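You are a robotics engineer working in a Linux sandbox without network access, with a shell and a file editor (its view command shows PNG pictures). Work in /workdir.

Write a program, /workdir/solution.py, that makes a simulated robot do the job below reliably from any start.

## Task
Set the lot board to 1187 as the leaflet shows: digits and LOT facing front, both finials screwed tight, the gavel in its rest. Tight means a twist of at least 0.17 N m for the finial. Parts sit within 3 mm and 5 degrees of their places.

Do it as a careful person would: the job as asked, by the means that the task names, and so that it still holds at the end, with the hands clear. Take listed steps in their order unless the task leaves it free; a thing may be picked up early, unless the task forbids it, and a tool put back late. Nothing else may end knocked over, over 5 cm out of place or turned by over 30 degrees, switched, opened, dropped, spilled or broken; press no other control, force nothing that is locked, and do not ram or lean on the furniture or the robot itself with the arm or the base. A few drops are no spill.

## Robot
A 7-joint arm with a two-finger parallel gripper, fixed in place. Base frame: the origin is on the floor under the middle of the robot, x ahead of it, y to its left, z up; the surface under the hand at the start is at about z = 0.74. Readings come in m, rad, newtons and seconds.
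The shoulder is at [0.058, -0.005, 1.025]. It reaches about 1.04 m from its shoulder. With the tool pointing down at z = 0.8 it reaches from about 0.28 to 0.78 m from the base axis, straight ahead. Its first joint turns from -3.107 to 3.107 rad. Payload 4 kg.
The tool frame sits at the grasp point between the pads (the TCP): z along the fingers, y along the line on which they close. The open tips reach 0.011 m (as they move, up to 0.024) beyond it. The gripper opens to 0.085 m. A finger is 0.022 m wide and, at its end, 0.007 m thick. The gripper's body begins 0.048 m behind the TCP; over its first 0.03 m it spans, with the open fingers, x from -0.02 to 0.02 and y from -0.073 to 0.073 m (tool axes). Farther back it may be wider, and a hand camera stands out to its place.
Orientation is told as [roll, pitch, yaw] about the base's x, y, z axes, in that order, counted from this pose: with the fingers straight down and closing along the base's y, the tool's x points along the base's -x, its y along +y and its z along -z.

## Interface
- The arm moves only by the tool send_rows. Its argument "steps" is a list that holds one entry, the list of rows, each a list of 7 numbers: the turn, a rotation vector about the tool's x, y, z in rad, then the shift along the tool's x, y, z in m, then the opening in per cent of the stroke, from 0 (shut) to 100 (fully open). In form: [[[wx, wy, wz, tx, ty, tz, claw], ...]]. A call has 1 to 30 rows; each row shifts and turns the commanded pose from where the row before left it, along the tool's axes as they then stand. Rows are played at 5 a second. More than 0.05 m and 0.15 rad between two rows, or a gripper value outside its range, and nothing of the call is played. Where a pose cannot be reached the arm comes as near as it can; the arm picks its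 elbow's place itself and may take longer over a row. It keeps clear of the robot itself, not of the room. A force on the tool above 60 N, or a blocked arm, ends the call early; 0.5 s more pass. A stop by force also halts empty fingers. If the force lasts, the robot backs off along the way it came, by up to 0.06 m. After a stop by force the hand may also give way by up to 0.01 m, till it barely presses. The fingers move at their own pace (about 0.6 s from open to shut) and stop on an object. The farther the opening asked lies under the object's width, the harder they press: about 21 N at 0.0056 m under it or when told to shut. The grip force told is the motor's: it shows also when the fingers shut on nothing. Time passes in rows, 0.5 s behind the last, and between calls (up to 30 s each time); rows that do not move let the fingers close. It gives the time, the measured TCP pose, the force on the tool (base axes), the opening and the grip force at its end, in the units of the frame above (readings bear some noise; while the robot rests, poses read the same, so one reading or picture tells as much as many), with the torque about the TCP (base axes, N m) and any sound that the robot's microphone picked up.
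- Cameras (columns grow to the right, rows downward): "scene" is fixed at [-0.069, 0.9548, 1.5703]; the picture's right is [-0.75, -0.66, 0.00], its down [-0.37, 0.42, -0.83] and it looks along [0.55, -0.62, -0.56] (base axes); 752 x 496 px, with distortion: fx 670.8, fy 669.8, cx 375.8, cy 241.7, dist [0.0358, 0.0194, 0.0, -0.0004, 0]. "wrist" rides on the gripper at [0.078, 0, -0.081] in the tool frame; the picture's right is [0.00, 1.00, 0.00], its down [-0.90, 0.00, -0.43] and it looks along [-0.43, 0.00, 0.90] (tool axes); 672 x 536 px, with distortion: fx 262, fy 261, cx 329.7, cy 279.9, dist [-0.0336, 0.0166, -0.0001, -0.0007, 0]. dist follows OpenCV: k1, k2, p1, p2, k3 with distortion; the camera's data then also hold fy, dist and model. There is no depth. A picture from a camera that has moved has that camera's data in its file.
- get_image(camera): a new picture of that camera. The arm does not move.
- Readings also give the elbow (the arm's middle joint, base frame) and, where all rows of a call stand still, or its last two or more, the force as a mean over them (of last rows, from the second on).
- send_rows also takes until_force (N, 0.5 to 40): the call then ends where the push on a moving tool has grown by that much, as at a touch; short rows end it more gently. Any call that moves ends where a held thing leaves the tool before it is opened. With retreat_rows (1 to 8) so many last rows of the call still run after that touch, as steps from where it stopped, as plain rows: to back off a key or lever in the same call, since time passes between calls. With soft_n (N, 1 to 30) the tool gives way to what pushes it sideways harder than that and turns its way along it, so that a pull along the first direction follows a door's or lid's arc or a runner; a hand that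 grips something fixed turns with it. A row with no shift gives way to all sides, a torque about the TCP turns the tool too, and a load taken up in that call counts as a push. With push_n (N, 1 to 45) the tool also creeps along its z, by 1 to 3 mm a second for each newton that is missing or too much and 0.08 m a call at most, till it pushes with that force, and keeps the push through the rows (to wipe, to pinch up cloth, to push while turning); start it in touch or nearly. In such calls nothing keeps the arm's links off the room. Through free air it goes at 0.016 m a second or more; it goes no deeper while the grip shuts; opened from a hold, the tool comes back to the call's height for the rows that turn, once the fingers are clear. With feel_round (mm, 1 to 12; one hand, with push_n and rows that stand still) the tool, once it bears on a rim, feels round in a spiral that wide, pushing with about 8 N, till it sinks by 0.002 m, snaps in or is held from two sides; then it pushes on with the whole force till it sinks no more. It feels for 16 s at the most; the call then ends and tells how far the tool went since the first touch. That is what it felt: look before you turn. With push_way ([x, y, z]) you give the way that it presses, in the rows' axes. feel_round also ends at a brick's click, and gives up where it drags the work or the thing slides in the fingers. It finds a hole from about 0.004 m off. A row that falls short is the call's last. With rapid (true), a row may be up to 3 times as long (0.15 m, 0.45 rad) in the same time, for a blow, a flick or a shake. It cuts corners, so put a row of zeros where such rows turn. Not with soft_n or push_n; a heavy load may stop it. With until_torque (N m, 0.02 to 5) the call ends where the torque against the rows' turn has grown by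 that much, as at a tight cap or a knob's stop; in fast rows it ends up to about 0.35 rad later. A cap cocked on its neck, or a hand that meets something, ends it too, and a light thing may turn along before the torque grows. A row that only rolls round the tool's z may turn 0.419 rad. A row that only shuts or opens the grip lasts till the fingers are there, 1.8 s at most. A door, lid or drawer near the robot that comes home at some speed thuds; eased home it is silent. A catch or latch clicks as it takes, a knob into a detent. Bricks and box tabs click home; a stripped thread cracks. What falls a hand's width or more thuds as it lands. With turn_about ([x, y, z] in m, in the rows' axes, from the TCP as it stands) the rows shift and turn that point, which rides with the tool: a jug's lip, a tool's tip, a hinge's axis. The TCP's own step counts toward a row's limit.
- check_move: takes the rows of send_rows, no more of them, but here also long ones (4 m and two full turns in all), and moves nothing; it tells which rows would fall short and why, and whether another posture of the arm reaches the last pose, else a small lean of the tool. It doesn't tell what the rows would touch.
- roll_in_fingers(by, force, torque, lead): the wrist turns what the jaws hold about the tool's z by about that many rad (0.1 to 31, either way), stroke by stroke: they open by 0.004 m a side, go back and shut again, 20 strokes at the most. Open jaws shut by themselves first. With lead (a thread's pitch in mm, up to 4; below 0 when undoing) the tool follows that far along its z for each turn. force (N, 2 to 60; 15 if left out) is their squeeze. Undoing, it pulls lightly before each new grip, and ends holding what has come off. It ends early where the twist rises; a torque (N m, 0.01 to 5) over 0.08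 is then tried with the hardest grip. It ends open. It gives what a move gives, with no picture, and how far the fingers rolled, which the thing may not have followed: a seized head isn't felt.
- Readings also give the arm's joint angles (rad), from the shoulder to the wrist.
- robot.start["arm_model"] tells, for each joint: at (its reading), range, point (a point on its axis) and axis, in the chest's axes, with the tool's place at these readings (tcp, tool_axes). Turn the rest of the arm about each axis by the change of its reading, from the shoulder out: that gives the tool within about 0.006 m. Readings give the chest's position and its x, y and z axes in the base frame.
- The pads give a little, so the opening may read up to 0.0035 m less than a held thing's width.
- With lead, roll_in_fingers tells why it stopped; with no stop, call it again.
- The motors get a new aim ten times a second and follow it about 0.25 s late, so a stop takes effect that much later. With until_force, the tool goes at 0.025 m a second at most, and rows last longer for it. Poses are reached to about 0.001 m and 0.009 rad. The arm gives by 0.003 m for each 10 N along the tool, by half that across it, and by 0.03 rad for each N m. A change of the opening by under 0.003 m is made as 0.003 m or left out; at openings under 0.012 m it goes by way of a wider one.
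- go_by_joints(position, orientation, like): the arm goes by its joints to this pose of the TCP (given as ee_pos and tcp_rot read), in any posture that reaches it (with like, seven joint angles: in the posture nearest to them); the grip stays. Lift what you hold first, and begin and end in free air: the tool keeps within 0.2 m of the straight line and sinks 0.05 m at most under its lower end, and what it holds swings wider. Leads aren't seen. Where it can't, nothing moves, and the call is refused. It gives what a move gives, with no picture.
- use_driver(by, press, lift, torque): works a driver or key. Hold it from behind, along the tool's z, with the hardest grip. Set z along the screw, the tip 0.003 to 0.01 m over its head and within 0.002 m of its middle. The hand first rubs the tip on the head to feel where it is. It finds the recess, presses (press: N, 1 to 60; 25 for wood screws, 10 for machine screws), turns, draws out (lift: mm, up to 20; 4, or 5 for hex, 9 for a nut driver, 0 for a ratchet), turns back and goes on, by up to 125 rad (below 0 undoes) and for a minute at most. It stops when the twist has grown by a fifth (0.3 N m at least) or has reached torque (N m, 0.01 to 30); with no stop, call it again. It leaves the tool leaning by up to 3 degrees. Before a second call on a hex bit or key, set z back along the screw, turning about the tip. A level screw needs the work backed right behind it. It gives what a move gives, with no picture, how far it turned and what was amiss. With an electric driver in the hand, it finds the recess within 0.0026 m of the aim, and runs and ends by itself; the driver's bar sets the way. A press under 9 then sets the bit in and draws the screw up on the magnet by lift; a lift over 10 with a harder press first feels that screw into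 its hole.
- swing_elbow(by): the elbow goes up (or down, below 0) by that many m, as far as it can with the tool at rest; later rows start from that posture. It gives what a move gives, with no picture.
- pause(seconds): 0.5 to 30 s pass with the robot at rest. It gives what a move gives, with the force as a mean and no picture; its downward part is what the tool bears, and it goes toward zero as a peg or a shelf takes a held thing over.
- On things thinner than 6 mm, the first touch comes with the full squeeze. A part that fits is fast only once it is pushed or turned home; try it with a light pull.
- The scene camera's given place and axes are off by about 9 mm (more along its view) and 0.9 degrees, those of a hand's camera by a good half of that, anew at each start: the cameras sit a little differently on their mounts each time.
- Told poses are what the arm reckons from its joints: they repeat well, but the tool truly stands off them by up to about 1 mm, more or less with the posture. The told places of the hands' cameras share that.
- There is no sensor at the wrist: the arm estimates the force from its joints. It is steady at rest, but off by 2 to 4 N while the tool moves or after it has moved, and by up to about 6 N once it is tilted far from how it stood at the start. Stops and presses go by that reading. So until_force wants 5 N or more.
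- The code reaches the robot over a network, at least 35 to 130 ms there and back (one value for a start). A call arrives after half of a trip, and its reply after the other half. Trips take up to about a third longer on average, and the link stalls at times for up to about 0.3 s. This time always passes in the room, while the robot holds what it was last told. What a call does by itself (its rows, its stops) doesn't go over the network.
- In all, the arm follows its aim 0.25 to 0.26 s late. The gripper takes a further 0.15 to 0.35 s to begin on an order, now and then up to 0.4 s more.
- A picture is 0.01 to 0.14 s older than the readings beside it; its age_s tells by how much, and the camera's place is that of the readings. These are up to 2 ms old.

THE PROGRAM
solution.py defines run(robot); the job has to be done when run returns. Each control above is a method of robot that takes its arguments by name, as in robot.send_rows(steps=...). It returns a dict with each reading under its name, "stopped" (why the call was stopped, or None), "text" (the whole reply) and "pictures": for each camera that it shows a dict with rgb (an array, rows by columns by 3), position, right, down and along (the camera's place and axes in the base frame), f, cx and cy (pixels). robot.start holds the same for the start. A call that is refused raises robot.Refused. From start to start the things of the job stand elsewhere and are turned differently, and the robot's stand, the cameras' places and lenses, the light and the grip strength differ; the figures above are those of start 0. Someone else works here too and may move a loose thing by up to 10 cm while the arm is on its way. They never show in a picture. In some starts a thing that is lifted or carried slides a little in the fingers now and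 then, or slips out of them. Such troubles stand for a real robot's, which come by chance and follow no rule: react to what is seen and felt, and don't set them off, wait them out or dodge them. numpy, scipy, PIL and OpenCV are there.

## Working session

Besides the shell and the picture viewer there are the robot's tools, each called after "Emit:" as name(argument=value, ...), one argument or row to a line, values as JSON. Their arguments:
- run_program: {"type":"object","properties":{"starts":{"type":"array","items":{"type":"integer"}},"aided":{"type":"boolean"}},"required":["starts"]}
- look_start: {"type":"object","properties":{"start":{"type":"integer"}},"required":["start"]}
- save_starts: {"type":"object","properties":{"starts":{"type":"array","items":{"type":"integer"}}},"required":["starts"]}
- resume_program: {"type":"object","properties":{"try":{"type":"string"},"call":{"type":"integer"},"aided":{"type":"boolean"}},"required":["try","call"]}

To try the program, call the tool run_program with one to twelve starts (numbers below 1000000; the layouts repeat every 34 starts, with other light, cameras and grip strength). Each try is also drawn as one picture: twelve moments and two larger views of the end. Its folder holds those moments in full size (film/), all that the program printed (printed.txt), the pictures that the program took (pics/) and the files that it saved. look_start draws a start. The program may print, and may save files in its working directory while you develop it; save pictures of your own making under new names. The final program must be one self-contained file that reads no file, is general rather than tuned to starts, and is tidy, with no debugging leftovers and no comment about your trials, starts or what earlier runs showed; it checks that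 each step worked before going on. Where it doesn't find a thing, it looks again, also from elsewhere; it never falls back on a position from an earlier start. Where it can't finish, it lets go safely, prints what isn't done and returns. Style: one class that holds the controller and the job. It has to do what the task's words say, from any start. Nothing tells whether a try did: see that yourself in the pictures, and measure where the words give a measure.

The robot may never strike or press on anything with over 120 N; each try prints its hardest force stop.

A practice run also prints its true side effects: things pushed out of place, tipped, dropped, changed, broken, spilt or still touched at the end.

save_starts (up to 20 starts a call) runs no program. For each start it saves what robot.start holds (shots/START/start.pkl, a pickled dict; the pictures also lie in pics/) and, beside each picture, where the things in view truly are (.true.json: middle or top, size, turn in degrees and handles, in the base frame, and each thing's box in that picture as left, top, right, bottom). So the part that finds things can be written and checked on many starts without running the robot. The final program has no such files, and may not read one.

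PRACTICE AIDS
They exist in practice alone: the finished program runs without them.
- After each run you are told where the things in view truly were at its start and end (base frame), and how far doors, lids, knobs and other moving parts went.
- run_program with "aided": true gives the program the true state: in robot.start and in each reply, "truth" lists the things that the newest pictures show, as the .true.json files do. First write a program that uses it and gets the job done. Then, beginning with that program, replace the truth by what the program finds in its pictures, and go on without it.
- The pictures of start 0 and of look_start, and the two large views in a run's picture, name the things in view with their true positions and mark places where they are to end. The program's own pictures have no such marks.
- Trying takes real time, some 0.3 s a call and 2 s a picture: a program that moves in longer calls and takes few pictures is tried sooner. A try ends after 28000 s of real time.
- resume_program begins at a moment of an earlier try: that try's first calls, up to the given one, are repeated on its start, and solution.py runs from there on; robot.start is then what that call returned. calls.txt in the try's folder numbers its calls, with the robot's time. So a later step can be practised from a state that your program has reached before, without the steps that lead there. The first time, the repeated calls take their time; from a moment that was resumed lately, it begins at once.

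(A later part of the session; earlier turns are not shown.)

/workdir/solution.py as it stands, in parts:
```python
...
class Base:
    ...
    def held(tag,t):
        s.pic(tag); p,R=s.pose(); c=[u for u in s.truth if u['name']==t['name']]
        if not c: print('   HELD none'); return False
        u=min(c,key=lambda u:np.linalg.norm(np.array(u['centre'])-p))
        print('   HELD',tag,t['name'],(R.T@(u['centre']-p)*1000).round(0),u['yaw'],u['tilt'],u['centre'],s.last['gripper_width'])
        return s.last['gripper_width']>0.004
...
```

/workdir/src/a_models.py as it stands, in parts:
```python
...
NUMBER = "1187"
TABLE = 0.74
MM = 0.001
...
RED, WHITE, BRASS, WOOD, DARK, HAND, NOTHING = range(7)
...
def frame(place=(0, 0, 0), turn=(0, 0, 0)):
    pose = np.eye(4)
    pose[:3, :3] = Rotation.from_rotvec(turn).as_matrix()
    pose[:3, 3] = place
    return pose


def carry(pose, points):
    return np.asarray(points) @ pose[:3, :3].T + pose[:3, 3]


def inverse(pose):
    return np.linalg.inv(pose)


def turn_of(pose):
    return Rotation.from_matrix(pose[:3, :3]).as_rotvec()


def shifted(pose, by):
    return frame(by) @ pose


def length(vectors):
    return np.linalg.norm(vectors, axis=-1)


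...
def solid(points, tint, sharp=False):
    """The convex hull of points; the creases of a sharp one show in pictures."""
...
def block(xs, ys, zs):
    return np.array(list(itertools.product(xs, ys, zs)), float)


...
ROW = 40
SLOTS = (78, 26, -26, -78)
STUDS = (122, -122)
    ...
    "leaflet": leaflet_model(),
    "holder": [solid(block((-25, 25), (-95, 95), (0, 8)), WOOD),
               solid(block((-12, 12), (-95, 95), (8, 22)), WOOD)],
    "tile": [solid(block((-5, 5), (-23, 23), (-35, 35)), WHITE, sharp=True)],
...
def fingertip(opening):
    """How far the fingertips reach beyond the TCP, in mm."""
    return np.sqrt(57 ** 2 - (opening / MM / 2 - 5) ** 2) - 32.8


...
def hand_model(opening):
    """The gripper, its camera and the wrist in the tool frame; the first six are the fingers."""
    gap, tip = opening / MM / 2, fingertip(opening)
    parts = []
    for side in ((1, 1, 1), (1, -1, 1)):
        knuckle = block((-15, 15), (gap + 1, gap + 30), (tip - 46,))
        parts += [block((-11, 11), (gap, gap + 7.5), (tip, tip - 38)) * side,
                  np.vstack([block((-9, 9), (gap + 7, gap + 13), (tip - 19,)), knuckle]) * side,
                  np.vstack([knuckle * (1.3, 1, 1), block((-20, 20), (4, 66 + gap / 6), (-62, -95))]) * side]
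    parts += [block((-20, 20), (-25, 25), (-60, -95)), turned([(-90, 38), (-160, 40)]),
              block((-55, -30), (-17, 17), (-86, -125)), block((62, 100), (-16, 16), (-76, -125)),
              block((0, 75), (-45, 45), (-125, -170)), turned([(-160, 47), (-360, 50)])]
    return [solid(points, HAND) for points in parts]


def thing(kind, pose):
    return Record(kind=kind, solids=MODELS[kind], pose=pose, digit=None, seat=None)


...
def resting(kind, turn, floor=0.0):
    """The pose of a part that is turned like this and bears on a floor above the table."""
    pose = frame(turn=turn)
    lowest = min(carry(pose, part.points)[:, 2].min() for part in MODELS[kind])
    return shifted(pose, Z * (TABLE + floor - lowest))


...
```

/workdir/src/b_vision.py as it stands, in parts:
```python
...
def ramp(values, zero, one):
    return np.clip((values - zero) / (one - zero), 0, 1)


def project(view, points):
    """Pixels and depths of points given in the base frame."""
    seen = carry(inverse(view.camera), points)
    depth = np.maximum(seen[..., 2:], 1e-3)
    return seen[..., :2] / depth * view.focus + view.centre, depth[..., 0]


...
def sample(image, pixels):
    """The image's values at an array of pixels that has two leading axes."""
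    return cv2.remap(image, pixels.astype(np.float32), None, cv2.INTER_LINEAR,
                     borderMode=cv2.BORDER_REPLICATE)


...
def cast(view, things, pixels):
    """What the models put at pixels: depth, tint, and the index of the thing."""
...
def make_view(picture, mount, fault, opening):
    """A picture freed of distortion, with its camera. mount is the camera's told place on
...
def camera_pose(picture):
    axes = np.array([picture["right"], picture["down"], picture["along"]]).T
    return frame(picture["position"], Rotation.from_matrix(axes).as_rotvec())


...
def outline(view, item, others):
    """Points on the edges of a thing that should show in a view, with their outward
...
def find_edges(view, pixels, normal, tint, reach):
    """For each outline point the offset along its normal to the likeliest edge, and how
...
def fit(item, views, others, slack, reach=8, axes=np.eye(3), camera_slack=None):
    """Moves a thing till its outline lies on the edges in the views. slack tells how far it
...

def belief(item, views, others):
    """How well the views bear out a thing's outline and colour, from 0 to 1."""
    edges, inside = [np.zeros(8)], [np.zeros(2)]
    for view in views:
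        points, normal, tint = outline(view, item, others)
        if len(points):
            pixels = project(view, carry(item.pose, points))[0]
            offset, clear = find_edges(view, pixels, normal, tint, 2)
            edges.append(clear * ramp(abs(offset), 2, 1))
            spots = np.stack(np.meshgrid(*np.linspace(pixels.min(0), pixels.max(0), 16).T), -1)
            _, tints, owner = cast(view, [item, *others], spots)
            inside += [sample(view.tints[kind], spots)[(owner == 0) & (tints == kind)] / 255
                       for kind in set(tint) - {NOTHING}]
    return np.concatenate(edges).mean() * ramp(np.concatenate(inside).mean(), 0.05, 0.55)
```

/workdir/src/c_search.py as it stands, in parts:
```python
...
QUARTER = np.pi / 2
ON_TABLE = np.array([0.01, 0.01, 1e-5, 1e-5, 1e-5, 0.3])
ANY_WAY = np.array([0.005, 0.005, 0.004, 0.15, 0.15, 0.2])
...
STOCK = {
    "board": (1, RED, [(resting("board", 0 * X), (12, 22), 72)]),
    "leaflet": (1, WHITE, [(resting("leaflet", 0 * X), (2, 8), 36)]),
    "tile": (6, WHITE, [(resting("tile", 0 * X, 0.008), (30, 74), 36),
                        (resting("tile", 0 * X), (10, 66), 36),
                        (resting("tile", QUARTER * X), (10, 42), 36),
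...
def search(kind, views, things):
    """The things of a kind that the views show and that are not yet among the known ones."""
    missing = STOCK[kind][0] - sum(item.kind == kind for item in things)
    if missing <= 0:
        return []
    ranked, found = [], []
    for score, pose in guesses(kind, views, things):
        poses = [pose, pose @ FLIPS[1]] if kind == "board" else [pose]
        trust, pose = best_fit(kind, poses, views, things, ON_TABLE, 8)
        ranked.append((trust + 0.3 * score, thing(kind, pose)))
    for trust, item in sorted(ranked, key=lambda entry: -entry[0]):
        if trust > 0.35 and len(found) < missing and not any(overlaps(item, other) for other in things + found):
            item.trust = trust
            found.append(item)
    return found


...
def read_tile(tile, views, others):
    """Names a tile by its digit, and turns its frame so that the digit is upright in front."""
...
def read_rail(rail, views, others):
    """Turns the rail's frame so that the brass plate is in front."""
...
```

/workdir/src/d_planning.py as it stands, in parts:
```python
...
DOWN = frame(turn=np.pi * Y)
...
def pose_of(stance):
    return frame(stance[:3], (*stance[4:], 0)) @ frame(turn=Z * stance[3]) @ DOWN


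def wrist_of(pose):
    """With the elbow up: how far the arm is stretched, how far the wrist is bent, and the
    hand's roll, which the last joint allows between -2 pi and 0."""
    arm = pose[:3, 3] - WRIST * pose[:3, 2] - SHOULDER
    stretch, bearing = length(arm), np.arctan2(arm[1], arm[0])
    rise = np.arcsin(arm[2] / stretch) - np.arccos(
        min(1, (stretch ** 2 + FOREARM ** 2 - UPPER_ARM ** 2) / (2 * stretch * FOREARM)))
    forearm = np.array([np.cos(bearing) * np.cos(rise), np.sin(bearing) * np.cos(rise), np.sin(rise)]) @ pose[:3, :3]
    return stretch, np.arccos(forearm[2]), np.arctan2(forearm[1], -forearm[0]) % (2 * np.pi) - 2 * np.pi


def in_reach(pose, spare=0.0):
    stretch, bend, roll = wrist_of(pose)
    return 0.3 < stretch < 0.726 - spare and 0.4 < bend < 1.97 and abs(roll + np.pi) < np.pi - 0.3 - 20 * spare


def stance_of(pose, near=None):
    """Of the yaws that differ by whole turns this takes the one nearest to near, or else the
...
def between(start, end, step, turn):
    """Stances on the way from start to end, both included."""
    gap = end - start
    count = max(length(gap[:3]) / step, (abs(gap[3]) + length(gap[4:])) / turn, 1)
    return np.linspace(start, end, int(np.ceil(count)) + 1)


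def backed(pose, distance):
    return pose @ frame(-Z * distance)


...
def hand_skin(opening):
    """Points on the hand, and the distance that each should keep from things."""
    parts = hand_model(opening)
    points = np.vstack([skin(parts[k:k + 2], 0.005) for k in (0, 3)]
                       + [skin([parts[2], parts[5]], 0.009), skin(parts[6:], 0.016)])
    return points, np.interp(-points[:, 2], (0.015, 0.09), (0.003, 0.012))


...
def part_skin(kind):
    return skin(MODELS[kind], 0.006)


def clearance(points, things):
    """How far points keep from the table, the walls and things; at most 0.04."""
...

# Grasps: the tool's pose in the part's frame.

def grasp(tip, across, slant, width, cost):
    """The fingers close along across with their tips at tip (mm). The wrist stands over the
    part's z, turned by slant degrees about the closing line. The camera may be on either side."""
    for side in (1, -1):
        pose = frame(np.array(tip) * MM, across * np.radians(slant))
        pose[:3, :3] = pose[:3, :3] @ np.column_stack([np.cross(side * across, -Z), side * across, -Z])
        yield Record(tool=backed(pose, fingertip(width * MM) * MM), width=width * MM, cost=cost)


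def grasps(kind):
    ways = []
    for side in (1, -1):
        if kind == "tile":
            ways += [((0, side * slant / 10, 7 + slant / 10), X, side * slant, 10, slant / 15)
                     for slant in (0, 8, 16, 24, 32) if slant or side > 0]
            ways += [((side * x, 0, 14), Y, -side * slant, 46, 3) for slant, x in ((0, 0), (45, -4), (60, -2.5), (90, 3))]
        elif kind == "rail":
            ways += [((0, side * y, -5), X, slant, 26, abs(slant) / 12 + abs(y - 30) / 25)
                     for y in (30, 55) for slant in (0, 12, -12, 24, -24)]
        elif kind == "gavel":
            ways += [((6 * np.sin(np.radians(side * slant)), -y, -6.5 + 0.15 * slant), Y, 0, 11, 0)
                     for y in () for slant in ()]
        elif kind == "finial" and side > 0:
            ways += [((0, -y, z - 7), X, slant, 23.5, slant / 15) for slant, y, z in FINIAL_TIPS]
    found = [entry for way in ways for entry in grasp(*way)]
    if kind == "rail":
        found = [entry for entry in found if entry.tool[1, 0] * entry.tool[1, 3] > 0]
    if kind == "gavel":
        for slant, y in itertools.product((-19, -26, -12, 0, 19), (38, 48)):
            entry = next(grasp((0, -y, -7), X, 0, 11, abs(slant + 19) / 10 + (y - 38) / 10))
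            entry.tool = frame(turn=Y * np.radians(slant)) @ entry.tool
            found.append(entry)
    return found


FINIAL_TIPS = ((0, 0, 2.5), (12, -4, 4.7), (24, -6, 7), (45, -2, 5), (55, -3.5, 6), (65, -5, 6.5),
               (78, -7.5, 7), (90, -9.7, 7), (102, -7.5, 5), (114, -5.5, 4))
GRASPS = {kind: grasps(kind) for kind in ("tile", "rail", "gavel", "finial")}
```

View /tmp/v/a.jpg

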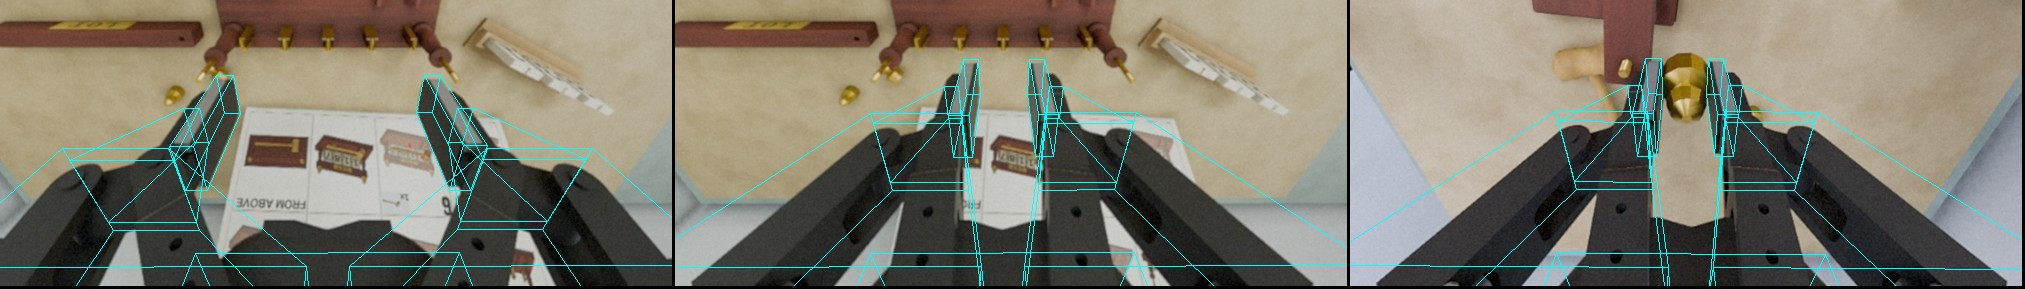

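```bash
cd /workdir; python3 - <<'E'
s=open('src/a_models.py').read()
s=s.replace("(gap + 7, gap + 13), (tip - 19,))","(gap + 7, gap + 13), (tip - 12,))")
s=s.replace("block((-20, 20), (-25, 25), (-60, -95))","block((-20, 20), (-25, 25), (-48, -95))")
s=s.replace('''    "holder": [solid(block((-25, 25), (-95, 95), (0, 8)), WOOD),
               solid(block((-12, 12), (-95, 95), (8, 22)), WOOD)],''','''    "holder": [solid(block((-25, 25), (-34, 34), (-43, -35)), WOOD),
               solid(block((-11, 11), (-32, 32), (-35, -21)), WOOD)],''')
s=s.replace("digit=None, seat=None)","digit=None, clarity=0.0, seat=None)")
open('src/a_models.py','w').write(s)
s=open('src/b_vision.py').read()
s=s[:s.index("def belief(")]+'''def belief(item, views, others):
    """How well the views bear out a thing's colour and all sides of its outline, from 0 to 1."""
    sides, inside = [[], [], [], []], [np.zeros(2)]
    for view in views:
        points, normal, tint = outline(view, item, others)
        if len(points):
            pixels = project(view, carry(item.pose, points))[0]
            offset, clear = find_edges(view, pixels, normal, tint, 2)
            side = np.round(np.arctan2(normal[:, 1], normal[:, 0]) / np.pi * 2).astype(int) % 4
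            for k, marks in enumerate(sides):
                marks.extend((clear * ramp(abs(offset), 2.2, 1.2))[side == k])
            spots = np.stack(np.meshgrid(*np.linspace(pixels.min(0), pixels.max(0), 16).T), -1)
            _, tints, owner = cast(view, [item, *others], spots)
            inside += [sample(view.tints[kind], spots)[(owner == 0) & (tints == kind)] / 255
                       for kind in set(tint) - {NOTHING}]
    shares = [np.mean(marks) + 0.02 for marks in sides if len(marks) >= 4]
    if len(shares) < 2:
        return 0.0
    return np.exp(np.log(shares).mean()) * ramp(np.concatenate(inside).mean(), 0.05, 0.5)
'''
open('src/b_vision.py','w').write(s)
s=open('src/c_search.py').read()
s=s.replace("            item.trust = trust\n","")
open('src/c_search.py','w').write(s)
s=open('src/d_planning.py').read()
s=s.replace("np.arctan2(forearm[1], -forearm[0]) % (2 * np.pi) - 2 * np.pi","-(np.arctan2(forearm[1], -forearm[0]) % (2 * np.pi))")
s=s[:s.index("# Grasps:")]+'''# Grasps: the tool's pose in the part's frame.

def grasp(tip, across, slant, width, cost):
    """The fingers close along across, their tips at tip (mm). The wrist stands over the part's
    z, turned by slant degrees about the closing line."""
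    pose = frame(np.array(tip) * MM, abs(across) * np.radians(slant))
    pose[:3, :3] = pose[:3, :3] @ np.column_stack([np.cross(Z, across), across, -Z])
    return Record(tool=backed(pose, fingertip(width * MM) * MM), width=width * MM, cost=cost)


def gavel_grasp(along, slant):
    """The handle is round, so the wrist may lean to the front, away from the rail."""
    way = grasp((0, -along, -6), X, 0, 11, abs(slant - 19) / 10 + (along - 38) / 10)
    way.tool = frame(turn=-Y * np.radians(slant)) @ way.tool
    return way


GRASPS = {
    "tile": [grasp((0, slant / 10, 7 + abs(slant) / 10), side * X, slant, 10, abs(slant) / 15)
             for slant in range(-32, 33, 8) for side in (1, -1)]
    + [grasp((face * x, 0, 14), side * Y, -face * slant, 46, 3)
       for slant, x in ((0, 0), (45, -4), (60, -2.5), (90, 3)) for face in (1, -1) for side in (1, -1)],
    "rail": [grasp((0, side * y, -5), side * X, slant, 26, abs(slant) / 12 + (y - 30) / 25)
             for y in (30, 55) for slant in range(-24, 25, 12) for side in (1, -1)],
    "gavel": [gavel_grasp(along, slant) for along in (38, 48) for slant in (19, 26, 12, 0, -19)],
    "finial": [grasp((0, -y, z - 7), side * X, slant, 23.5, slant / 15) for side in (1, -1)
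               for slant, y, z in ((0, 0, 2.5), (12, -4, 4.7), (24, -6, 7), (45, -2, 5), (55, -3.5, 6),
                                   (65, -5, 6.5), (78, -7.5, 7), (90, -9.7, 7), (102, -7.5, 5), (114, -5.5, 4))],
}


def likenesses(kind, pose):
    """The poses that mean the same: a finial is alike all round its axis."""
    if kind != "finial":
        return [pose]
    level = frame(turn=Z * np.arctan2(-pose[2, 0], pose[2, 1])) if abs(pose[2, 2]) < 0.99 else np.eye(4)
    return [pose @ level @ frame(turn=Z * k * np.pi / 6) for k in range(12)]


def awkwardness(tool):
    stance = stance_of(tool)
    return 0.3 * abs(stance[3] + np.pi / 2) + length(stance[4:]) + 20 * max(0, wrist_of(tool)[0] - 0.7)
'''
open('src/d_planning.py','w').write(s)
E
cat > src/e_job.py <<'E'


# The job.

TWIST = 0.25
HOME = np.array([0.4, 0.1, 1.09, -np.pi / 2, 0, 0])
HOME_JOINTS = [0.2, 0.2, 0, 1.5, 0, 1.4, 1.35]
SURVEYS = [
    [(x, y, 1.09, -np.pi / 2, 0, 0) for x, y in ((0.36, 0.16), (0.36, 0.4), (0.5, 0.4), (0.62, 0.16),
                                                  (0.64, -0.08), (0.56, -0.32), (0.36, -0.32), (0.36, -0.08))],
    [(x, y, 1.07, -2.3, 0, 0) for x, y in ((0.33, 0.05), (0.33, 0.3), (0.45, 0.45), (0.58, 0.28),
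                                           (0.66, 0.05), (0.62, -0.2), (0.48, -0.4), (0.33, -0.22))],
]
BOARD_SLACK = np.array([0.003, 0.003, 0.0007, 1e-5, 1e-5, 0.01])
SEAT_SLACK = np.array([0.002, 0.002, 0.006, 0.03, 0.03, 0.03])
HAND_SLACK = np.array([0.0012, 0.0003, 0.004, 0.005, 0.03, 0.005])
CAMERA_SLACK = np.array([0.004, 0.004, 0.007, 0.008, 0.008, 0.008])
LAST_LOOK = 0.055


class Setback(Exception):
    """Something went otherwise than planned, so the job takes stock before it goes on."""


def task(name, kind, seat, entry, engaged, digit=None):
    """One part's step: its seat on the board, the height over the seat at which it meets its
    guides, and the height under which it may be let go (mm)."""
    return Record(name=name, kind=kind, digit=digit, seat=frame(np.array(seat) * MM),
                  entry=entry * MM, engaged=engaged * MM, part=None, done=False)


class LotBoardJob:
    """Moves the arm, keeps track of the things on the table and works through the leaflet."""

    def __init__(self, robot):
        self.robot = robot
        self.reading = robot.start
        self.stance = stance_of(self.tool())
        self.opening = 0.085
        self.mounts = []
        self.fault = np.eye(4)
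        self.things = []
        self.board = None
        self.held = None
        self.steps = [task(f"tile {k + 1} of {NUMBER}", "tile", (ROW, y, 59), 40, 30, digit)
                      for k, (y, digit) in enumerate(zip(SLOTS, NUMBER))]
        self.steps.append(task("header rail", "rail", (ROW, 0, 110), 41, 30))
        self.steps += [task(f"{side} finial", "finial", (ROW, y, 138), 5, 2.2)
                       for side, y in zip(("left", "right"), STUDS)]
        self.steps.append(task("gavel", "gavel", (-28, 85, 41.4), 13, 6))

    # Moving.

    def tool(self):
        turn = Rotation.from_euler("xyz", self.reading["tcp_rot"]).as_rotvec()
        return frame(self.reading["ee_pos"], turn) @ DOWN

    def move(self, goal, step=0.04, turn=0.12, **stops):
        """Goes straight to a stance and tells whether it got there."""
        way = between(self.stance, goal, step, turn)
        poses = [pose_of(stance) for stance in way]
        rows = [[*map(float, turn_of(change)), *map(float, change[:3, 3]), self.opening / 0.085 * 100]
                for change in (inverse(a) @ b for a, b in zip(poses, poses[1:]))]
        for first in range(0, len(rows), 30):
            self.reading = self.robot.send_rows(steps=[rows[first:first + 30]], **stops)
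            self.stance = way[min(first + 30, len(rows))]
            reached = stance_of(self.tool(), self.stance[3])
            off, twisted = length((reached - self.stance).reshape(2, 3))
            if self.reading["stopped"] or off > 0.002 or twisted > 0.015:
                self.stance = reached
            self.check_grip()
            if self.reading["stopped"] or off > 0.008 or twisted > 0.06:
                return False
        return True

    def go(self, pose, **how):
        return self.move(stance_of(pose, self.stance[3]), **how)

    def set_fingers(self, opening):
        if opening != self.opening:
            self.opening = opening
            self.reading = self.robot.send_rows(steps=[[[0, 0, 0, 0, 0, 0, opening / 0.085 * 100]]])

    def check_grip(self):
        if self.held and self.reading["gripper_width"] < self.held.width - 0.004:
            self.held = None
            raise Setback("the part slipped out of the fingers")

    def go_home(self):
        """Brings the arm over the table in its usual posture, elbow up."""
        if self.stance[2] < 1.0:
            self.move(self.raised(self.stance, 0.24))
        self.reading = self.robot.go_by_joints(position=HOME[:3].tolist(), orientation=[0, 0, HOME[3]], like=HOME_JOINTS)
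        self.stance = stance_of(self.tool())

    # Planning moves.

    def others(self, item=None):
        return [other for other in self.things if other is not item]

    def body(self, tool, opening=None):
        """Points on the hand and on what it holds, with the distance that each should keep."""
        points, margin = hand_skin(round(opening or self.reading["gripper_width"], 3))
        if self.held and opening is None:
            extra = carry(self.held.grip, part_skin(self.held.part.kind))
            points, margin = np.vstack([points, extra]), np.append(margin, np.full(len(extra), 0.004))
        return carry(tool, points), margin

    def room(self, tool, opening=None, apart_from=None):
        """What the hand has to spare at a pose, beyond its margins."""
        points, margin = self.body(tool, opening)
        return (clearance(points, self.others(apart_from)) - margin).min()

    def raised(self, stance, height):
        """The stance lifted till all is this high over the table, and drawn in to stay in reach."""
        stance = stance.copy()
        stance[2] += max(0, TABLE + height - self.body(pose_of(stance))[0][:, 2].min())
        for _ in range(30):
            if wrist_of(pose_of(stance))[0] > 0.722:
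                stance[:2] *= 0.985
        return stance

    def routes(self, goal):
        start = self.stance
        if length(goal[:2] - start[:2]) < 0.05 and length(goal[3:] - start[3:]) < 0.3:
            yield [goal]
        for height in (0.1, 0.19, 0.24, 0.3):
            yield [self.raised(start, height), self.raised(goal, height), goal]
        for height in (0.19, 0.3):
            first, last = self.raised(start, height), self.raised(goal, height)
            front = [np.r_[0.42, stance[1] * 0.6, stance[2], stance[3], 0, 0] for stance in (first, last)]
            yield [first, *(self.raised(stance, height) for stance in front), last, goal]

    def travel(self, pose):
        """Takes the hand to a pose by a way that is in reach and clear of all known things."""
        goal = stance_of(pose)
        ends = [(end[:3, 3], min(self.room(end), 0.012) - 0.002) for end in (pose_of(self.stance), pose)]

        def is_clear(stance):
            tool = pose_of(stance)
            needed = min(0.015, *(spare + 0.08 * length(place - stance[:3]) for place, spare in ends))
            return in_reach(tool, -0.005) and self.room(tool) >= needed

        for route in self.routes(goal):
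            legs = [leg for leg in zip([self.stance, *route], route) if abs(leg[0] - leg[1]).max() > 1e-4]
            if all(is_clear(stance) for leg in legs for stance in between(*leg, 0.015, 0.08)[1:]):
                if not all(self.move(end, step=0.03 if self.held else 0.04) for _, end in legs):
                    raise Setback("the arm was stopped on its way")
                return
        raise Setback("there is no clear way for the hand")

    # Looking.

    def look(self):
        picture = self.robot.get_image(camera="wrist")["pictures"]["wrist"]
        mount = inverse(self.tool()) @ camera_pose(picture)
        self.mounts.append([*mount[:3, 3], *turn_of(mount)])
        mount = frame(*np.median(self.mounts, 0).reshape(2, 3))
        return make_view(picture, mount, self.fault, self.reading["gripper_width"])

    def viewpoint(self, target, way, yaws, distances):
        """A pose from which the camera, lying that way from the target, has it in plain view."""
        mount = frame(*np.median(self.mounts, 0).reshape(2, 3))
        outward = np.cross(target * (1, 1, 0), Z)[:2] / length(target[:2])
        for distance, lean, yaw in itertools.product(distances, (0, 0.3, 0.55), yaws):
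            tool = pose_of(np.r_[0, 0, 0, yaw, lean * outward])
            tool[:3, 3] = target + distance * way - carry(tool, mount[:3, 3])
            across, down, _ = (seen := carry(inverse(tool @ mount), target)) / seen[2]
            if abs(across) < 0.75 and -0.75 < down < 0.02 and in_reach(tool, 0.004) and self.room(tool) > 0.012:
                return tool
        return None

    def look_around(self, part, count):
        """Pictures of a part from close by and from different sides, its front first."""
        target, views, used = part.pose[:3, 3], [], []
        front = np.arctan2(-part.pose[1, 0], -part.pose[0, 0]) if part.kind in ("tile", "rail") else np.pi
        for slope, bearing in itertools.product((0.55, 0.3, 0.1), front + np.array([0, 3.1, 1, -1, 2, -2])):
            way = np.array([np.sin(slope) * np.cos(bearing), np.sin(slope) * np.sin(bearing), np.cos(slope)])
            line = target + np.outer(np.arange(0.03, 0.2, 0.004), way)
            if len(views) < count and all(way @ other < 0.94 for other in used) \
                    and clearance(line, self.others(part)).min() > 0.008:
                tool = self.viewpoint(target, way, (-1.57, -0.9, -2.3), (0.2, 0.25, 0.31))
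                if tool is not None:
                    self.travel(tool)
                    views.append(self.look())
                    used.append(way)
        return views

    def survey(self, round_):
        views = []
        self.set_fingers(0.085)
        for stance in SURVEYS[round_ % len(SURVEYS)]:
            self.travel(pose_of(np.array(stance)))
            views.append(self.look())
        return views

    def calibrate(self, views):
        """Finds the camera's true place on the hand from pictures of the board."""
        middle = carry(self.board.pose, (0.01, 0, 0.04))
        self.fault = self.fault @ fit(self.board, views, [], ON_TABLE, 12, camera_slack=CAMERA_SLACK)
        self.things += search("leaflet", views, self.things)
        for yaw in (-0.45, -1.57, -2.6, -3.7, -4.7):
            way = np.array([-0.2 * np.cos(yaw) - 0.1, -0.2 * np.sin(yaw), 1])
            tool = self.viewpoint(middle, way / length(way), (yaw,), (0.27, 0.32))
            if tool is not None:
                self.travel(tool)
                views.append(self.look())
        self.fault = self.fault @ fit(self.board, views, self.others(self.board), ON_TABLE, 5, camera_slack=CAMERA_SLACK)

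    def refit_board(self, views, others):
        trust, pose = best_fit("board", [self.board.pose], views, others, BOARD_SLACK, 5)
        if trust < 0.3:
            raise Setback("the board is not where it was")
        self.place_board(pose)

    def place_board(self, pose):
        self.board.pose = pose
        for item in self.things:
            if item.seat is not None:
                item.pose = pose @ item.seat

    def take_stock(self, round_):
        """Surveys the table, forgets what is no longer there and searches for what is missing."""
        views = self.survey(round_)
        for item in [item for item in self.things if item.kind in STOCK and item.seat is None]:
            trust, pose = best_fit(item.kind, [item.pose], views, self.others(item), ON_TABLE, 4)
            if trust < 0.35:
                self.things = [other for other in self.things if length(other.pose[:3, 3] - item.pose[:3, 3]) > 0.005]
            elif item is self.board:
                self.place_board(pose)
        if not any(item is self.board for item in self.things):
            found = search("board", views, [item for item in self.things if item.kind == "leaflet"])
            if not found:
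                raise Setback("the board is not to be seen")
            first_time, self.board = self.board is None, found[0]
            self.things.append(self.board)
            self.place_board(self.board.pose)
            if first_time:
                self.calibrate(views)
        for kind in STOCK:
            found = search(kind, views, self.things)
            self.things += found
            self.things += [thing("holder", item.pose) for item in found
                            if kind == "tile" and abs(item.pose[2, 3] - TABLE - 0.043) < 0.002]
            for item in found:
                self.read(item, views)

    def read(self, part, views):
        if part.kind == "tile":
            read_tile(part, views, self.others(part))
        elif part.kind == "rail":
            read_rail(part, views, self.others(part))

    def study(self, part):
        """Makes sure from close by how a part lies and which way it faces."""
        views, others, poses = self.look_around(part, 2), self.others(part), [part.pose]
        if part.kind == "finial":
            floor = 0.024 * (part.pose[2, 3] > TABLE + 0.025)
            centre = carry(part.pose, Z * 0.005) * (1, 1, 0)
            poses += [frame(centre) @ resting("finial", 0 * X, floor)]
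            poses += [frame(centre, Z * k * np.pi / 4) @ resting("finial", QUARTER * X, floor) @ frame(-Z * 0.005)
                      for k in range(8)]
        trust, pose = best_fit(part.kind, poses, views, others, ON_TABLE, 8)
        free_trust, free_pose = best_fit(part.kind, [pose], views, others, ANY_WAY, 8)
        if free_trust > trust + 0.12:
            trust, pose = free_trust, free_pose
        if trust < 0.35:
            self.things = others
            raise Setback(f"the {part.kind} is not where it was")
        part.pose = pose
        self.read(part, views)

    def choose(self, step):
        """The part for a step, seen afresh."""
        loose = [item for item in self.things if item.kind == step.kind and item.seat is None]
        loose.sort(key=lambda item: (item.digit != step.digit, item.clarity * (item.digit != step.digit),
                                     length(item.pose[:2, 3])))
        for part in loose:
            self.study(part)
            if part.digit == step.digit and (part.kind != "rail" or part.clarity > 0.2):
                return part
        raise Setback(f"the {step.name} is not to be seen")

    # Planning grasps.

    def can_work(self, tool, width, gap, part):
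        """Whether the hand can come to a pose, close there, and leave again."""
        return all(in_reach(pose, 0.003) for pose in (tool, backed(tool, LAST_LOOK), shifted(tool, Z * 0.04))) \
            and all(self.room(pose, opening, part) >= 0 for pose, opening in (
                (tool, width), (tool, width + gap), (backed(tool, 0.025), width + gap),
                (backed(tool, LAST_LOOK), width + gap), (shifted(tool, Z * 0.03), width)))

    def free_spots(self, part):
        """Places on the table in front of the robot, the roomiest first."""
        spots = np.array(list(itertools.product(np.arange(0.38, 0.56, 0.03), np.arange(-0.3, 0.36, 0.04))))
        taken = np.vstack([carry(item.pose, part_skin(item.kind)[::7])[:, :2] for item in self.others(part)])
        space = np.array([length(taken - spot).min() for spot in spots])
        return spots[np.argsort(0.15 * length(spots - (0.46, 0)) - space.clip(None, 0.13))]

    def rests(self, part, turns):
        """Poses at which the part could be put down on the table, turned in one of these ways."""
        for spot, turn, heading in itertools.product(self.free_spots(part)[:9:2], turns, sorted(range(-5, 7), key=abs)):
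            pose = frame((*spot, 0), Z * heading * np.pi / 6) @ resting(part.kind, turn)
            if clearance(shifted_points(part.kind, pose), self.others(part)).min() > 0.02:
                yield pose

    def holds(self, part, pose, gap):
        """The ways to take the part at this pose, the easiest first."""
        options = [(way, like) for way in GRASPS[part.kind] for like in likenesses(part.kind, pose)
                   if (like @ way.tool)[2, 2] < -0.45 and abs((like @ way.tool)[2, 1]) < 0.5]
        if part.kind == "finial":
            options = [(way, like) for way, like in options if abs(like[2, 0]) < 0.1]
        options.sort(key=lambda option: option[0].cost + awkwardness(option[1] @ option[0].tool))
        return [(way, like) for way, like in options if self.can_work(like @ way.tool, way.width, gap, part)]

    def plan(self, part, step):
        """How to take the part and where to bring it: to its seat, or else to a place on the
        table where it can be taken better."""
        seats = likenesses(part.kind, step.seat)
        upright = [-X * tilt for tilt in (0, 0.2, 0.4)] if part.kind == "finial" else [0 * X]
        choices = [(way, like, gap) for gap in (0.018, 0.01) for way, like in self.holds(part, part.pose, gap)]
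        for way, like, gap in choices:
            for seat in sorted(seats, key=lambda seat: awkwardness(self.board.pose @ seat @ way.tool)):
                tool = self.board.pose @ seat @ way.tool
                if tool[2, 2] < -0.82 and in_reach(shifted(tool, Z * (step.entry + 0.025))) \
                        and self.can_work(tool, way.width, 0.01, part):
                    return Record(way=way, pose=like, gap=gap, seat=seat, rest=None)
        for way, like, gap in choices:
            for rest in self.rests(part, upright):
                if (rest @ way.tool)[2, 2] < -0.5 and self.can_work(rest @ way.tool, way.width, 0.012, part):
                    return Record(way=way, pose=like, gap=gap, seat=None, rest=rest)
        for way, like, gap in choices:
            for rest in self.rests(part, [attitude(like)]):
                if self.can_work(rest @ way.tool, way.width, 0.012, part):
                    return Record(way=way, pose=like, gap=gap, seat=None, rest=rest)
        raise Setback(f"there is no way to take the {step.name}")

    # Handling parts.

    def pick(self, part, plan):
        way, part.pose = plan.way, plan.pose
        self.set_fingers(way.width + plan.gap)
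        self.travel(backed(part.pose @ way.tool, LAST_LOOK))
        trust, pose = best_fit(part.kind, [part.pose], [self.look()], self.others(part), ON_TABLE * 0.3, 10)
        if trust < 0.35 or length(pose[:3, 3] - part.pose[:3, 3]) > 0.006:
            self.things = self.others(part)
            raise Setback(f"the {part.kind} has moved")
        part.pose = pose
        tool = pose @ way.tool
        self.go(backed(tool, 0.035))
        if not self.go(tool, step=0.004, until_force=9):
            self.go(backed(tool, LAST_LOOK), step=0.01)
            raise Setback(f"the fingers met something beside the {part.kind}")
        self.set_fingers(0)
        self.things = self.others(part)
        if abs(self.reading["gripper_width"] - way.width) > 0.004:
            self.let_go(way.width + plan.gap)
            raise Setback(f"the fingers missed the {part.kind}")
        self.held = Record(part=part, width=way.width, grip=inverse(way.tool))
        self.go(shifted(tool, Z * 0.025), step=0.005)
        for height in (0.09, 0.065, 0.04):
            if in_reach(shifted(tool, Z * height)) and self.room(shifted(tool, Z * height)) > 0 or height == 0.04:
                self.go(shifted(tool, Z * height), step=0.015)
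                break

    def measure_grip(self, view):
        """Finds how the part sits in the fingers; it may have slid."""
        tool, part = view.hand.pose, self.held.part
        starts = [shifted(tool @ self.held.grip, -Z * slide) for slide in (0, 0.005, 0.011)]
        results = [best_fit(part.kind, [start], [view], self.things, HAND_SLACK, 8, tool[:3, :3]) for start in starts]
        trust, part.pose = next(result for result in results if result[0] >= max(r[0] for r in results) - 0.05)
        if trust < 0.25:
            raise Setback(f"the {part.kind} can't be made out in the fingers")
        self.held.grip = inverse(tool) @ part.pose

    def let_go(self, opening):
        """Opens the fingers and draws them back along their length."""
        self.held = None
        self.set_fingers(opening)
        self.go(backed(pose_of(self.stance), LAST_LOOK), step=0.01)

    def put_down(self, rest):
        part, width = self.held.part, self.held.width
        self.travel(shifted(rest, Z * 0.035) @ inverse(self.held.grip))
        try:
            self.measure_grip(self.look())
        except Setback as setback:
            print(f"Putting it down by touch: {setback}.")
        tool = rest @ inverse(self.held.grip)
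        self.go(shifted(tool, Z * 0.012), step=0.01, until_force=9)
        self.go(shifted(tool, -Z * 0.0005), step=0.0015, until_force=6)
        self.let_go(width + 0.012)
        part.pose = rest
        self.things.append(part)

    def insert(self, step, seat):
        """Lowers the held part into its seat and lets it go."""
        part, width = self.held.part, self.held.width
        self.travel(shifted(self.board.pose @ seat, Z * (step.entry + 0.025)) @ inverse(self.held.grip))
        for attempt in range(5):
            for look in range(4):
                view = self.look()
                self.measure_grip(view)
                if look == 0:
                    self.refit_board([view], [part, *self.others(self.board)])
                aim = shifted(self.board.pose @ seat, Z * (step.entry + 0.004)) @ inverse(self.held.grip)
                error = stance_of(aim, self.stance[3]) - stance_of(view.hand.pose, self.stance[3])
                if length(error[:2]) < 0.0006 and abs(error[2]) < 0.002 and length(error[3:]) < 0.012:
                    break
                if self.room(aim, width) < -0.004:
                    raise Setback(f"the {step.name} sits askew in the fingers")
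                self.move(self.stance + error, step=0.008, turn=0.05, until_force=9)
            self.move(self.stance - np.r_[Z * (step.entry + 0.004), 0, 0, 0],
                      step=0.001 if step.entry < 0.02 else 0.002, until_force=8)
            if (self.tool() @ self.held.grip)[2, 3] - (self.board.pose @ seat)[2, 3] < step.engaged:
                self.let_go(width + 0.012)
                return
            self.move(self.stance + np.r_[Z * 0.028, 0, 0, 0], step=0.005)
        raise Setback(f"the {step.name} won't go in")

    def inspect(self, step, part, seat):
        """Looks at a part that should be in its seat; gives how far it is from there."""
        views = [self.look()]
        self.things.append(part)
        part.pose = self.board.pose @ seat
        self.refit_board(views, self.others(self.board))
        starts = [shifted(self.board.pose @ seat, Z * height) for height in (0, step.entry / 4, step.entry / 2)]
        trust, part.pose = best_fit(part.kind, starts, views, self.others(part), SEAT_SLACK, 6)
        if trust < 0.25:
            self.things = self.others(part)
            raise Setback(f"the {step.name} is not in its seat")
        return inverse(self.board.pose @ seat) @ part.pose

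    def tighten(self, step):
        """Screws a finial down from where it rests on its stud."""
        part, way = step.part, GRASPS["finial"][0]
        self.set_fingers(way.width + 0.012)
        tool = self.board.pose @ step.seat @ way.tool
        self.things = self.others(part)
        self.travel(backed(tool, 0.035))
        self.go(tool, step=0.004, until_force=9)
        for _ in range(6):
            self.reading = self.robot.roll_in_fingers(by=20, lead=1.0, torque=TWIST)
            if "twist" in self.reading["text"]:
                break
        self.stance = stance_of(self.tool())
        self.opening = None
        self.let_go(way.width + 0.016)
        self.travel(backed(tool, LAST_LOOK))
        part.seat = shifted(step.seat, -Z * 0.006)
        off = self.inspect(step, part, part.seat)
        if abs(off[2, 3]) > 0.002:
            raise Setback(f"the {step.name} is not down")

    def carry_out(self, step):
        if step.part is None:
            part = self.choose(step)
            for _ in range(4):
                plan = self.plan(part, step)
                self.pick(part, plan)
                if plan.rest is None:
                    break
                self.put_down(plan.rest)
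                self.study(part)
            else:
                raise Setback(f"the {step.name} can't be taken the right way")
            self.insert(step, plan.seat)
            off = self.inspect(step, part, plan.seat)
            if length(off[:3, 3]) > 0.003 or off[2, 2] < np.cos(0.08):
                raise Setback(f"the {step.name} is not home")
            step.part, part.seat = part, step.seat
            self.place_board(self.board.pose)
        if step.kind == "finial":
            self.tighten(step)
        step.done = True

    def free_hand(self):
        """Puts down what the hand still holds."""
        if self.held:
            part, grip = self.held.part, inverse(self.held.grip)
            for rest in self.rests(part, [attitude(self.tool() @ self.held.grip)]):
                if self.can_work(rest @ grip, self.held.width, 0.012, part):
                    self.put_down(rest)
                    return

    def run(self):
        self.go_home()
        for round_ in range(8):
            try:
                self.free_hand()
                self.take_stock(round_)
                for step in self.steps:
                    if not step.done:
                        self.carry_out(step)
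                        print(f"Done: {step.name}.")
                break
            except Setback as setback:
                print(f"Taking stock again: {setback}.")
        self.travel(pose_of(HOME))
        for step in self.steps:
            if not step.done:
                print(f"Not done: {step.name}.")


def attitude(pose):
    """How a part is tilted, whatever its heading."""
    up = pose[2, :3]
    axis = np.cross(up, Z)
    return axis / max(length(axis), 1e-9) * np.arccos(np.clip(up[2], -1, 1))


def shifted_points(kind, pose):
    return carry(pose, part_skin(kind)) * (1, 1, 0) + Z * (TABLE + 0.022)


def run(robot):
    LotBoardJob(robot).run()
E
cat > dev/tail.py <<'E'


import pickle as _pk, time as _tm, traceback as _tb, sys as _sys
np.set_printoptions(precision=2, suppress=True, linewidth=200)
_LOG = open("log.txt", "w", buffering=1)
def _log(*a): print(*a, file=_LOG)
def _six(T): return np.r_[T[:3, 3] * 1000, np.degrees(turn_of(T))].round(1)
class _Rec:
    def __init__(s, robot):
        s.r = robot; s.start = robot.start; s.Refused = robot.Refused; s.n = 0; s.truth = None
        s.f = open("replies.pkl", "wb"); _pk.dump({k: v for k, v in robot.start.items() if k != "truth"}, s.f)
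    def __getattr__(s, name):
        def call(**k):
            try: r = getattr(s.r, name)(**k)
            except s.Refused as e:
                _log("REFUSED", name, e); _pk.dump((name, str(e)), s.f); raise
            s.n += 1
            d = dict(r)
            if name == "get_image":
                d["pictures"] = {c: dict(p, rgb=cv2.imencode(".png", p["rgb"])[1]) for c, p in r["pictures"].items()}
                s.truth = r.get("truth")
            _pk.dump((name, d), s.f); s.f.flush()
            known = ('time', 'ee_pos', 'tcp_rot', 'ft_force', 'moment', 'gripper_width', 'finger_force', 'joint', 'elbow', 'chest', 'truth', 'mean f', 'taken', 'pictures')
            x = ' | '.join(l for l in r['text'].split('\n') if not l.startswith(known))
            if name != "get_image" and (x or name != "send_rows"): _log("   #%d" % s.n, name, x[:260], r.get("ft_force"), r.get("moment"), r.get("gripper_width"))
            r = dict(r); r.pop("truth", None)
            return r
        return call
_best_fit = best_fit
_ROBOT = None
def best_fit(kind, poses, views, others, slack, reach, axes=np.eye(3)):
    t, p = _best_fit(kind, poses, views, others, slack, reach, axes)
    who = _sys._getframe(1).f_code.co_name
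    if who != "search":
        tr = ""
        T = [u for u in (_ROBOT.truth or []) if kind in u["name"] and "holder" not in u["name"]]
        if T and kind != "leaflet":
            c = carry(p, {"finial": (0, 0, .009), "gavel": (0, -.0905, 0), "board": (0, 0, .068)}.get(kind, (0, 0, 0)))
            u = min(T, key=lambda u: length(c - u["centre"])); tr = "ERR %s yaw %s tilt %s" % (((c - u["centre"]) * 1000).round(1), u["yaw"], u["tilt"])
        _log("      fit #%d %s %s %.2f" % (_ROBOT.n, who, kind, t), _six(p), "d", _six(inverse(poses[0]) @ p), tr)
    return t, p
def _wrap(name, show):
    f = getattr(LotBoardJob, name)
    def g(self, *a, **k):
        try: r = f(self, *a, **k)
        except Setback as e:
            if not getattr(e, "seen", 0): _log("SETBACK #%d in" % _ROBOT.n, name, e); e.seen = 1
            raise
        show(self, r, *a, **k); return r
    setattr(LotBoardJob, name, g)
def _move(s, r, goal, **k):
    if "until_force" in k or not r: _log("      move #%d" % _ROBOT.n, r, (goal[:3] * 1000).round(1), "err", ((stance_of(s.tool(), goal[3]) - goal) * 1000).round(1), s.reading["ft_force"], s.reading["gripper_width"])
_wrap("move", _move)
_wrap("take_stock", lambda s, r, *a: [_log("  stock #%d" % _ROBOT.n, t.kind, t.digit, round(t.clarity, 2), _six(t.pose)) for t in s.things if t.kind != "holder" and t.seat is None])
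_wrap("calibrate", lambda s, r, v: _log("calibrated", len(v), _six(s.fault), _six(s.board.pose)))
_wrap("study", lambda s, r, p: _log("  studied #%d" % _ROBOT.n, p.kind, p.digit, round(p.clarity, 2), _six(p.pose)))
_wrap("plan", lambda s, r, p, st: _log("  plan", st.name, "grasp", (r.way.tool[:3, 3] * 1000).round(0), r.way.tool[:3, 2], "gap", r.gap, "at", stance_of(r.pose @ r.way.tool), "to", "seat" if r.rest is None else "rest", stance_of((s.board.pose @ r.seat if r.rest is None else r.rest) @ r.way.tool)))
_wrap("pick", lambda s, r, *a: _log("  picked #%d" % _ROBOT.n, s.reading["gripper_width"], s.reading["finger_force"]))
_wrap("carry_out", lambda s, r, st: _log("DONE #%d" % _ROBOT.n, st.name, "t", s.reading["time"], "real", round(_tm.time() - _T0)))
for _n in ("travel", "choose", "insert", "inspect", "tighten", "put_down", "measure_grip", "refit_board", "free_hand"): _wrap(_n, lambda *a, **k: None)
_T0 = _tm.time()
def run(robot):
    global _ROBOT
    _ROBOT = _Rec(robot)
    try: LotBoardJob(_ROBOT).run()
    except Exception:
        _log(_tb.format_exc()); print(_tb.format_exc()[-300:])
E
cat > dev/mk.sh <<'E'
#!/bin/sh
cd /workdir; cat src/*.py > solution.py; [ "$1" = final ] || cat dev/tail.py >> solution.py; python3 -m py_compile solution.py && wc -l solution.py
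E
chmod +x dev/mk.sh; dev/mk.sh
```

```text
1274 solution.py
```

Emit:
run_program(
  starts=[8,3],
  aided=true,
)

```text
start 8: the program ran to its end; ended at 295 s after 173 calls; force stops 0; side effects: none; picture: runs/008_start8/film.png
truly, at the start (base frame, m): number one tile middle [0.457, 0.327, 0.783], turned -79.0 degrees; number one tile middle [0.597, 0.286, 0.783], turned -117.0 degrees; number eight tile middle [0.654, 0.397, 0.783], turned -117.0 degrees; number seven tile middle [0.445, 0.388, 0.783], turned -79.0 degrees; header rail middle [0.58, -0.265, 0.755], turned -90.0 degrees; gavel middle [0.398, -0.235, 0.753], turned -60.0 degrees; finial middle [0.69, -0.191, 0.756], turned -93.0 degrees; finial middle [0.644, -0.118, 0.752], turned 41.0 degrees; number four tile middle [0.469, 0.266, 0.783], turned -79.0 degrees; lot board middle [0.53, 0.05, 0.808], turned -90.0 degrees; number three tile middle [0.625, 0.341, 0.783], turned -117.0 degrees; tile holder middle [0.457, 0.327, 0.751], turned -79.0 degrees; tile holder middle [0.625, 0.341, 0.751], turned -117.0 degrees; leaflet middle [0.827, 0.121, 0.873], turned -93.0 degrees
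truly, at the end (base frame, m): number one tile middle [0.457, 0.327, 0.783], turned -79.0 degrees; number one tile middle [0.57, 0.128, 0.799], turned -90.0 degrees; number eight tile middle [0.654, 0.397, 0.783], turned -117.0 degrees; number seven tile middle [0.445, 0.388, 0.783], turned -79.0 degrees; header rail middle [0.58, -0.265, 0.755], turned -90.0 degrees; gavel middle [0.398, -0.235, 0.753], turned -60.0 degrees; finial middle [0.69, -0.191, 0.756], turned -93.0 degrees; finial middle [0.644, -0.118, 0.752], turned 41.0 degrees; number four tile middle [0.469, 0.266, 0.783], turned -79.0 degrees; lot board middle [0.53, 0.05, 0.808], turned -90.0 degrees; tile holder middle [0.457, 0.327, 0.751], turned -79.0 degrees; number three tile middle [0.625, 0.341, 0.783], turned -117.0 degrees
Taking stock again: the tile is not where it was.
Taking stock again: the tile 1 of 1187 is not home.
Done: tile 1 of 1187.
Taking stock again: the tile is not where it was.
Taking stock again: the tile is not where it was.
Taking stock again: the arm was stopped on its way.
Taking stock again: the arm was stopped on its way.
Taking stock again: the arm was stopped on its way.
Taking stock again: the arm was stopped on its way.
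Not done: tile 2 of 1187.
Not done: tile 3 of 1187.
Not done: tile 4 of 1187.
Not done: header rail.
Not done: left finial.
Not done: right finial.
Not done: gavel.

start 3: the program ran to its end; ended at 389 s after 207 calls; force stops 0; side effects: none; picture: runs/008_start3/film.png
truly, at the start (base frame, m): number one tile middle [0.405, 0.388, 0.783], turned -85.0 degrees; number one tile middle [0.643, 0.327, 0.783], turned -57.0 degrees; number eight tile middle [0.575, 0.43, 0.783], turned -57.0 degrees; number seven tile middle [0.4, 0.45, 0.783], turned -85.0 degrees; header rail middle [0.714, -0.146, 0.755], turned -87.0 degrees; gavel middle [0.488, -0.183, 0.753], turned -79.0 degrees; finial middle [0.631, 0.017, 0.756], turned -69.0 degrees; finial middle [0.658, -0.181, 0.756], turned -104.0 degrees; number four tile middle [0.41, 0.326, 0.783], turned -85.0 degrees; tile holder middle [0.405, 0.388, 0.751], turned -85.0 degrees; lot board middle [0.53, 0.1, 0.808], turned -90.0 degrees; number three tile middle [0.609, 0.378, 0.783], turned -57.0 degrees; tile holder middle [0.609, 0.378, 0.751], turned -57.0 degrees
truly, at the end (base frame, m): number one tile middle [0.405, 0.388, 0.783], turned -85.0 degrees; number one tile middle [0.57, 0.178, 0.799], turned -90.0 degrees; number eight tile middle [0.575, 0.43, 0.783], turned -57.0 degrees; number seven tile middle [0.4, 0.45, 0.783], turned -85.0 degrees; header rail middle [0.714, -0.146, 0.755], turned -87.0 degrees; gavel middle [0.488, -0.183, 0.753], turned -79.0 degrees; finial middle [0.631, 0.017, 0.756], turned -69.0 degrees; finial middle [0.658, -0.181, 0.756], turned -104.0 degrees; lot board middle [0.53, 0.1, 0.808], turned -90.0 degrees; number four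 tile middle [0.41, 0.326, 0.783], turned -85.0 degrees; tile holder middle [0.405, 0.388, 0.751], turned -85.0 degrees
Done: tile 1 of 1187.
Taking stock again: the tile is not where it was.
Taking stock again: the tile is not where it was.
Taking stock again: the tile is not where it was.
Taking stock again: the tile is not where it was.
Taking stock again: the tile is not where it was.
Taking stock again: the tile is not where it was.
Taking stock again: the tile is not where it was.
Taking stock again: the tile is not where it was.
Not done: tile 2 of 1187.
Not done: tile 3 of 1187.
Not done: tile 4 of 1187.
Not done: header rail.
Not done: left finial.
Not done: right finial.
Not done: gavel.
```

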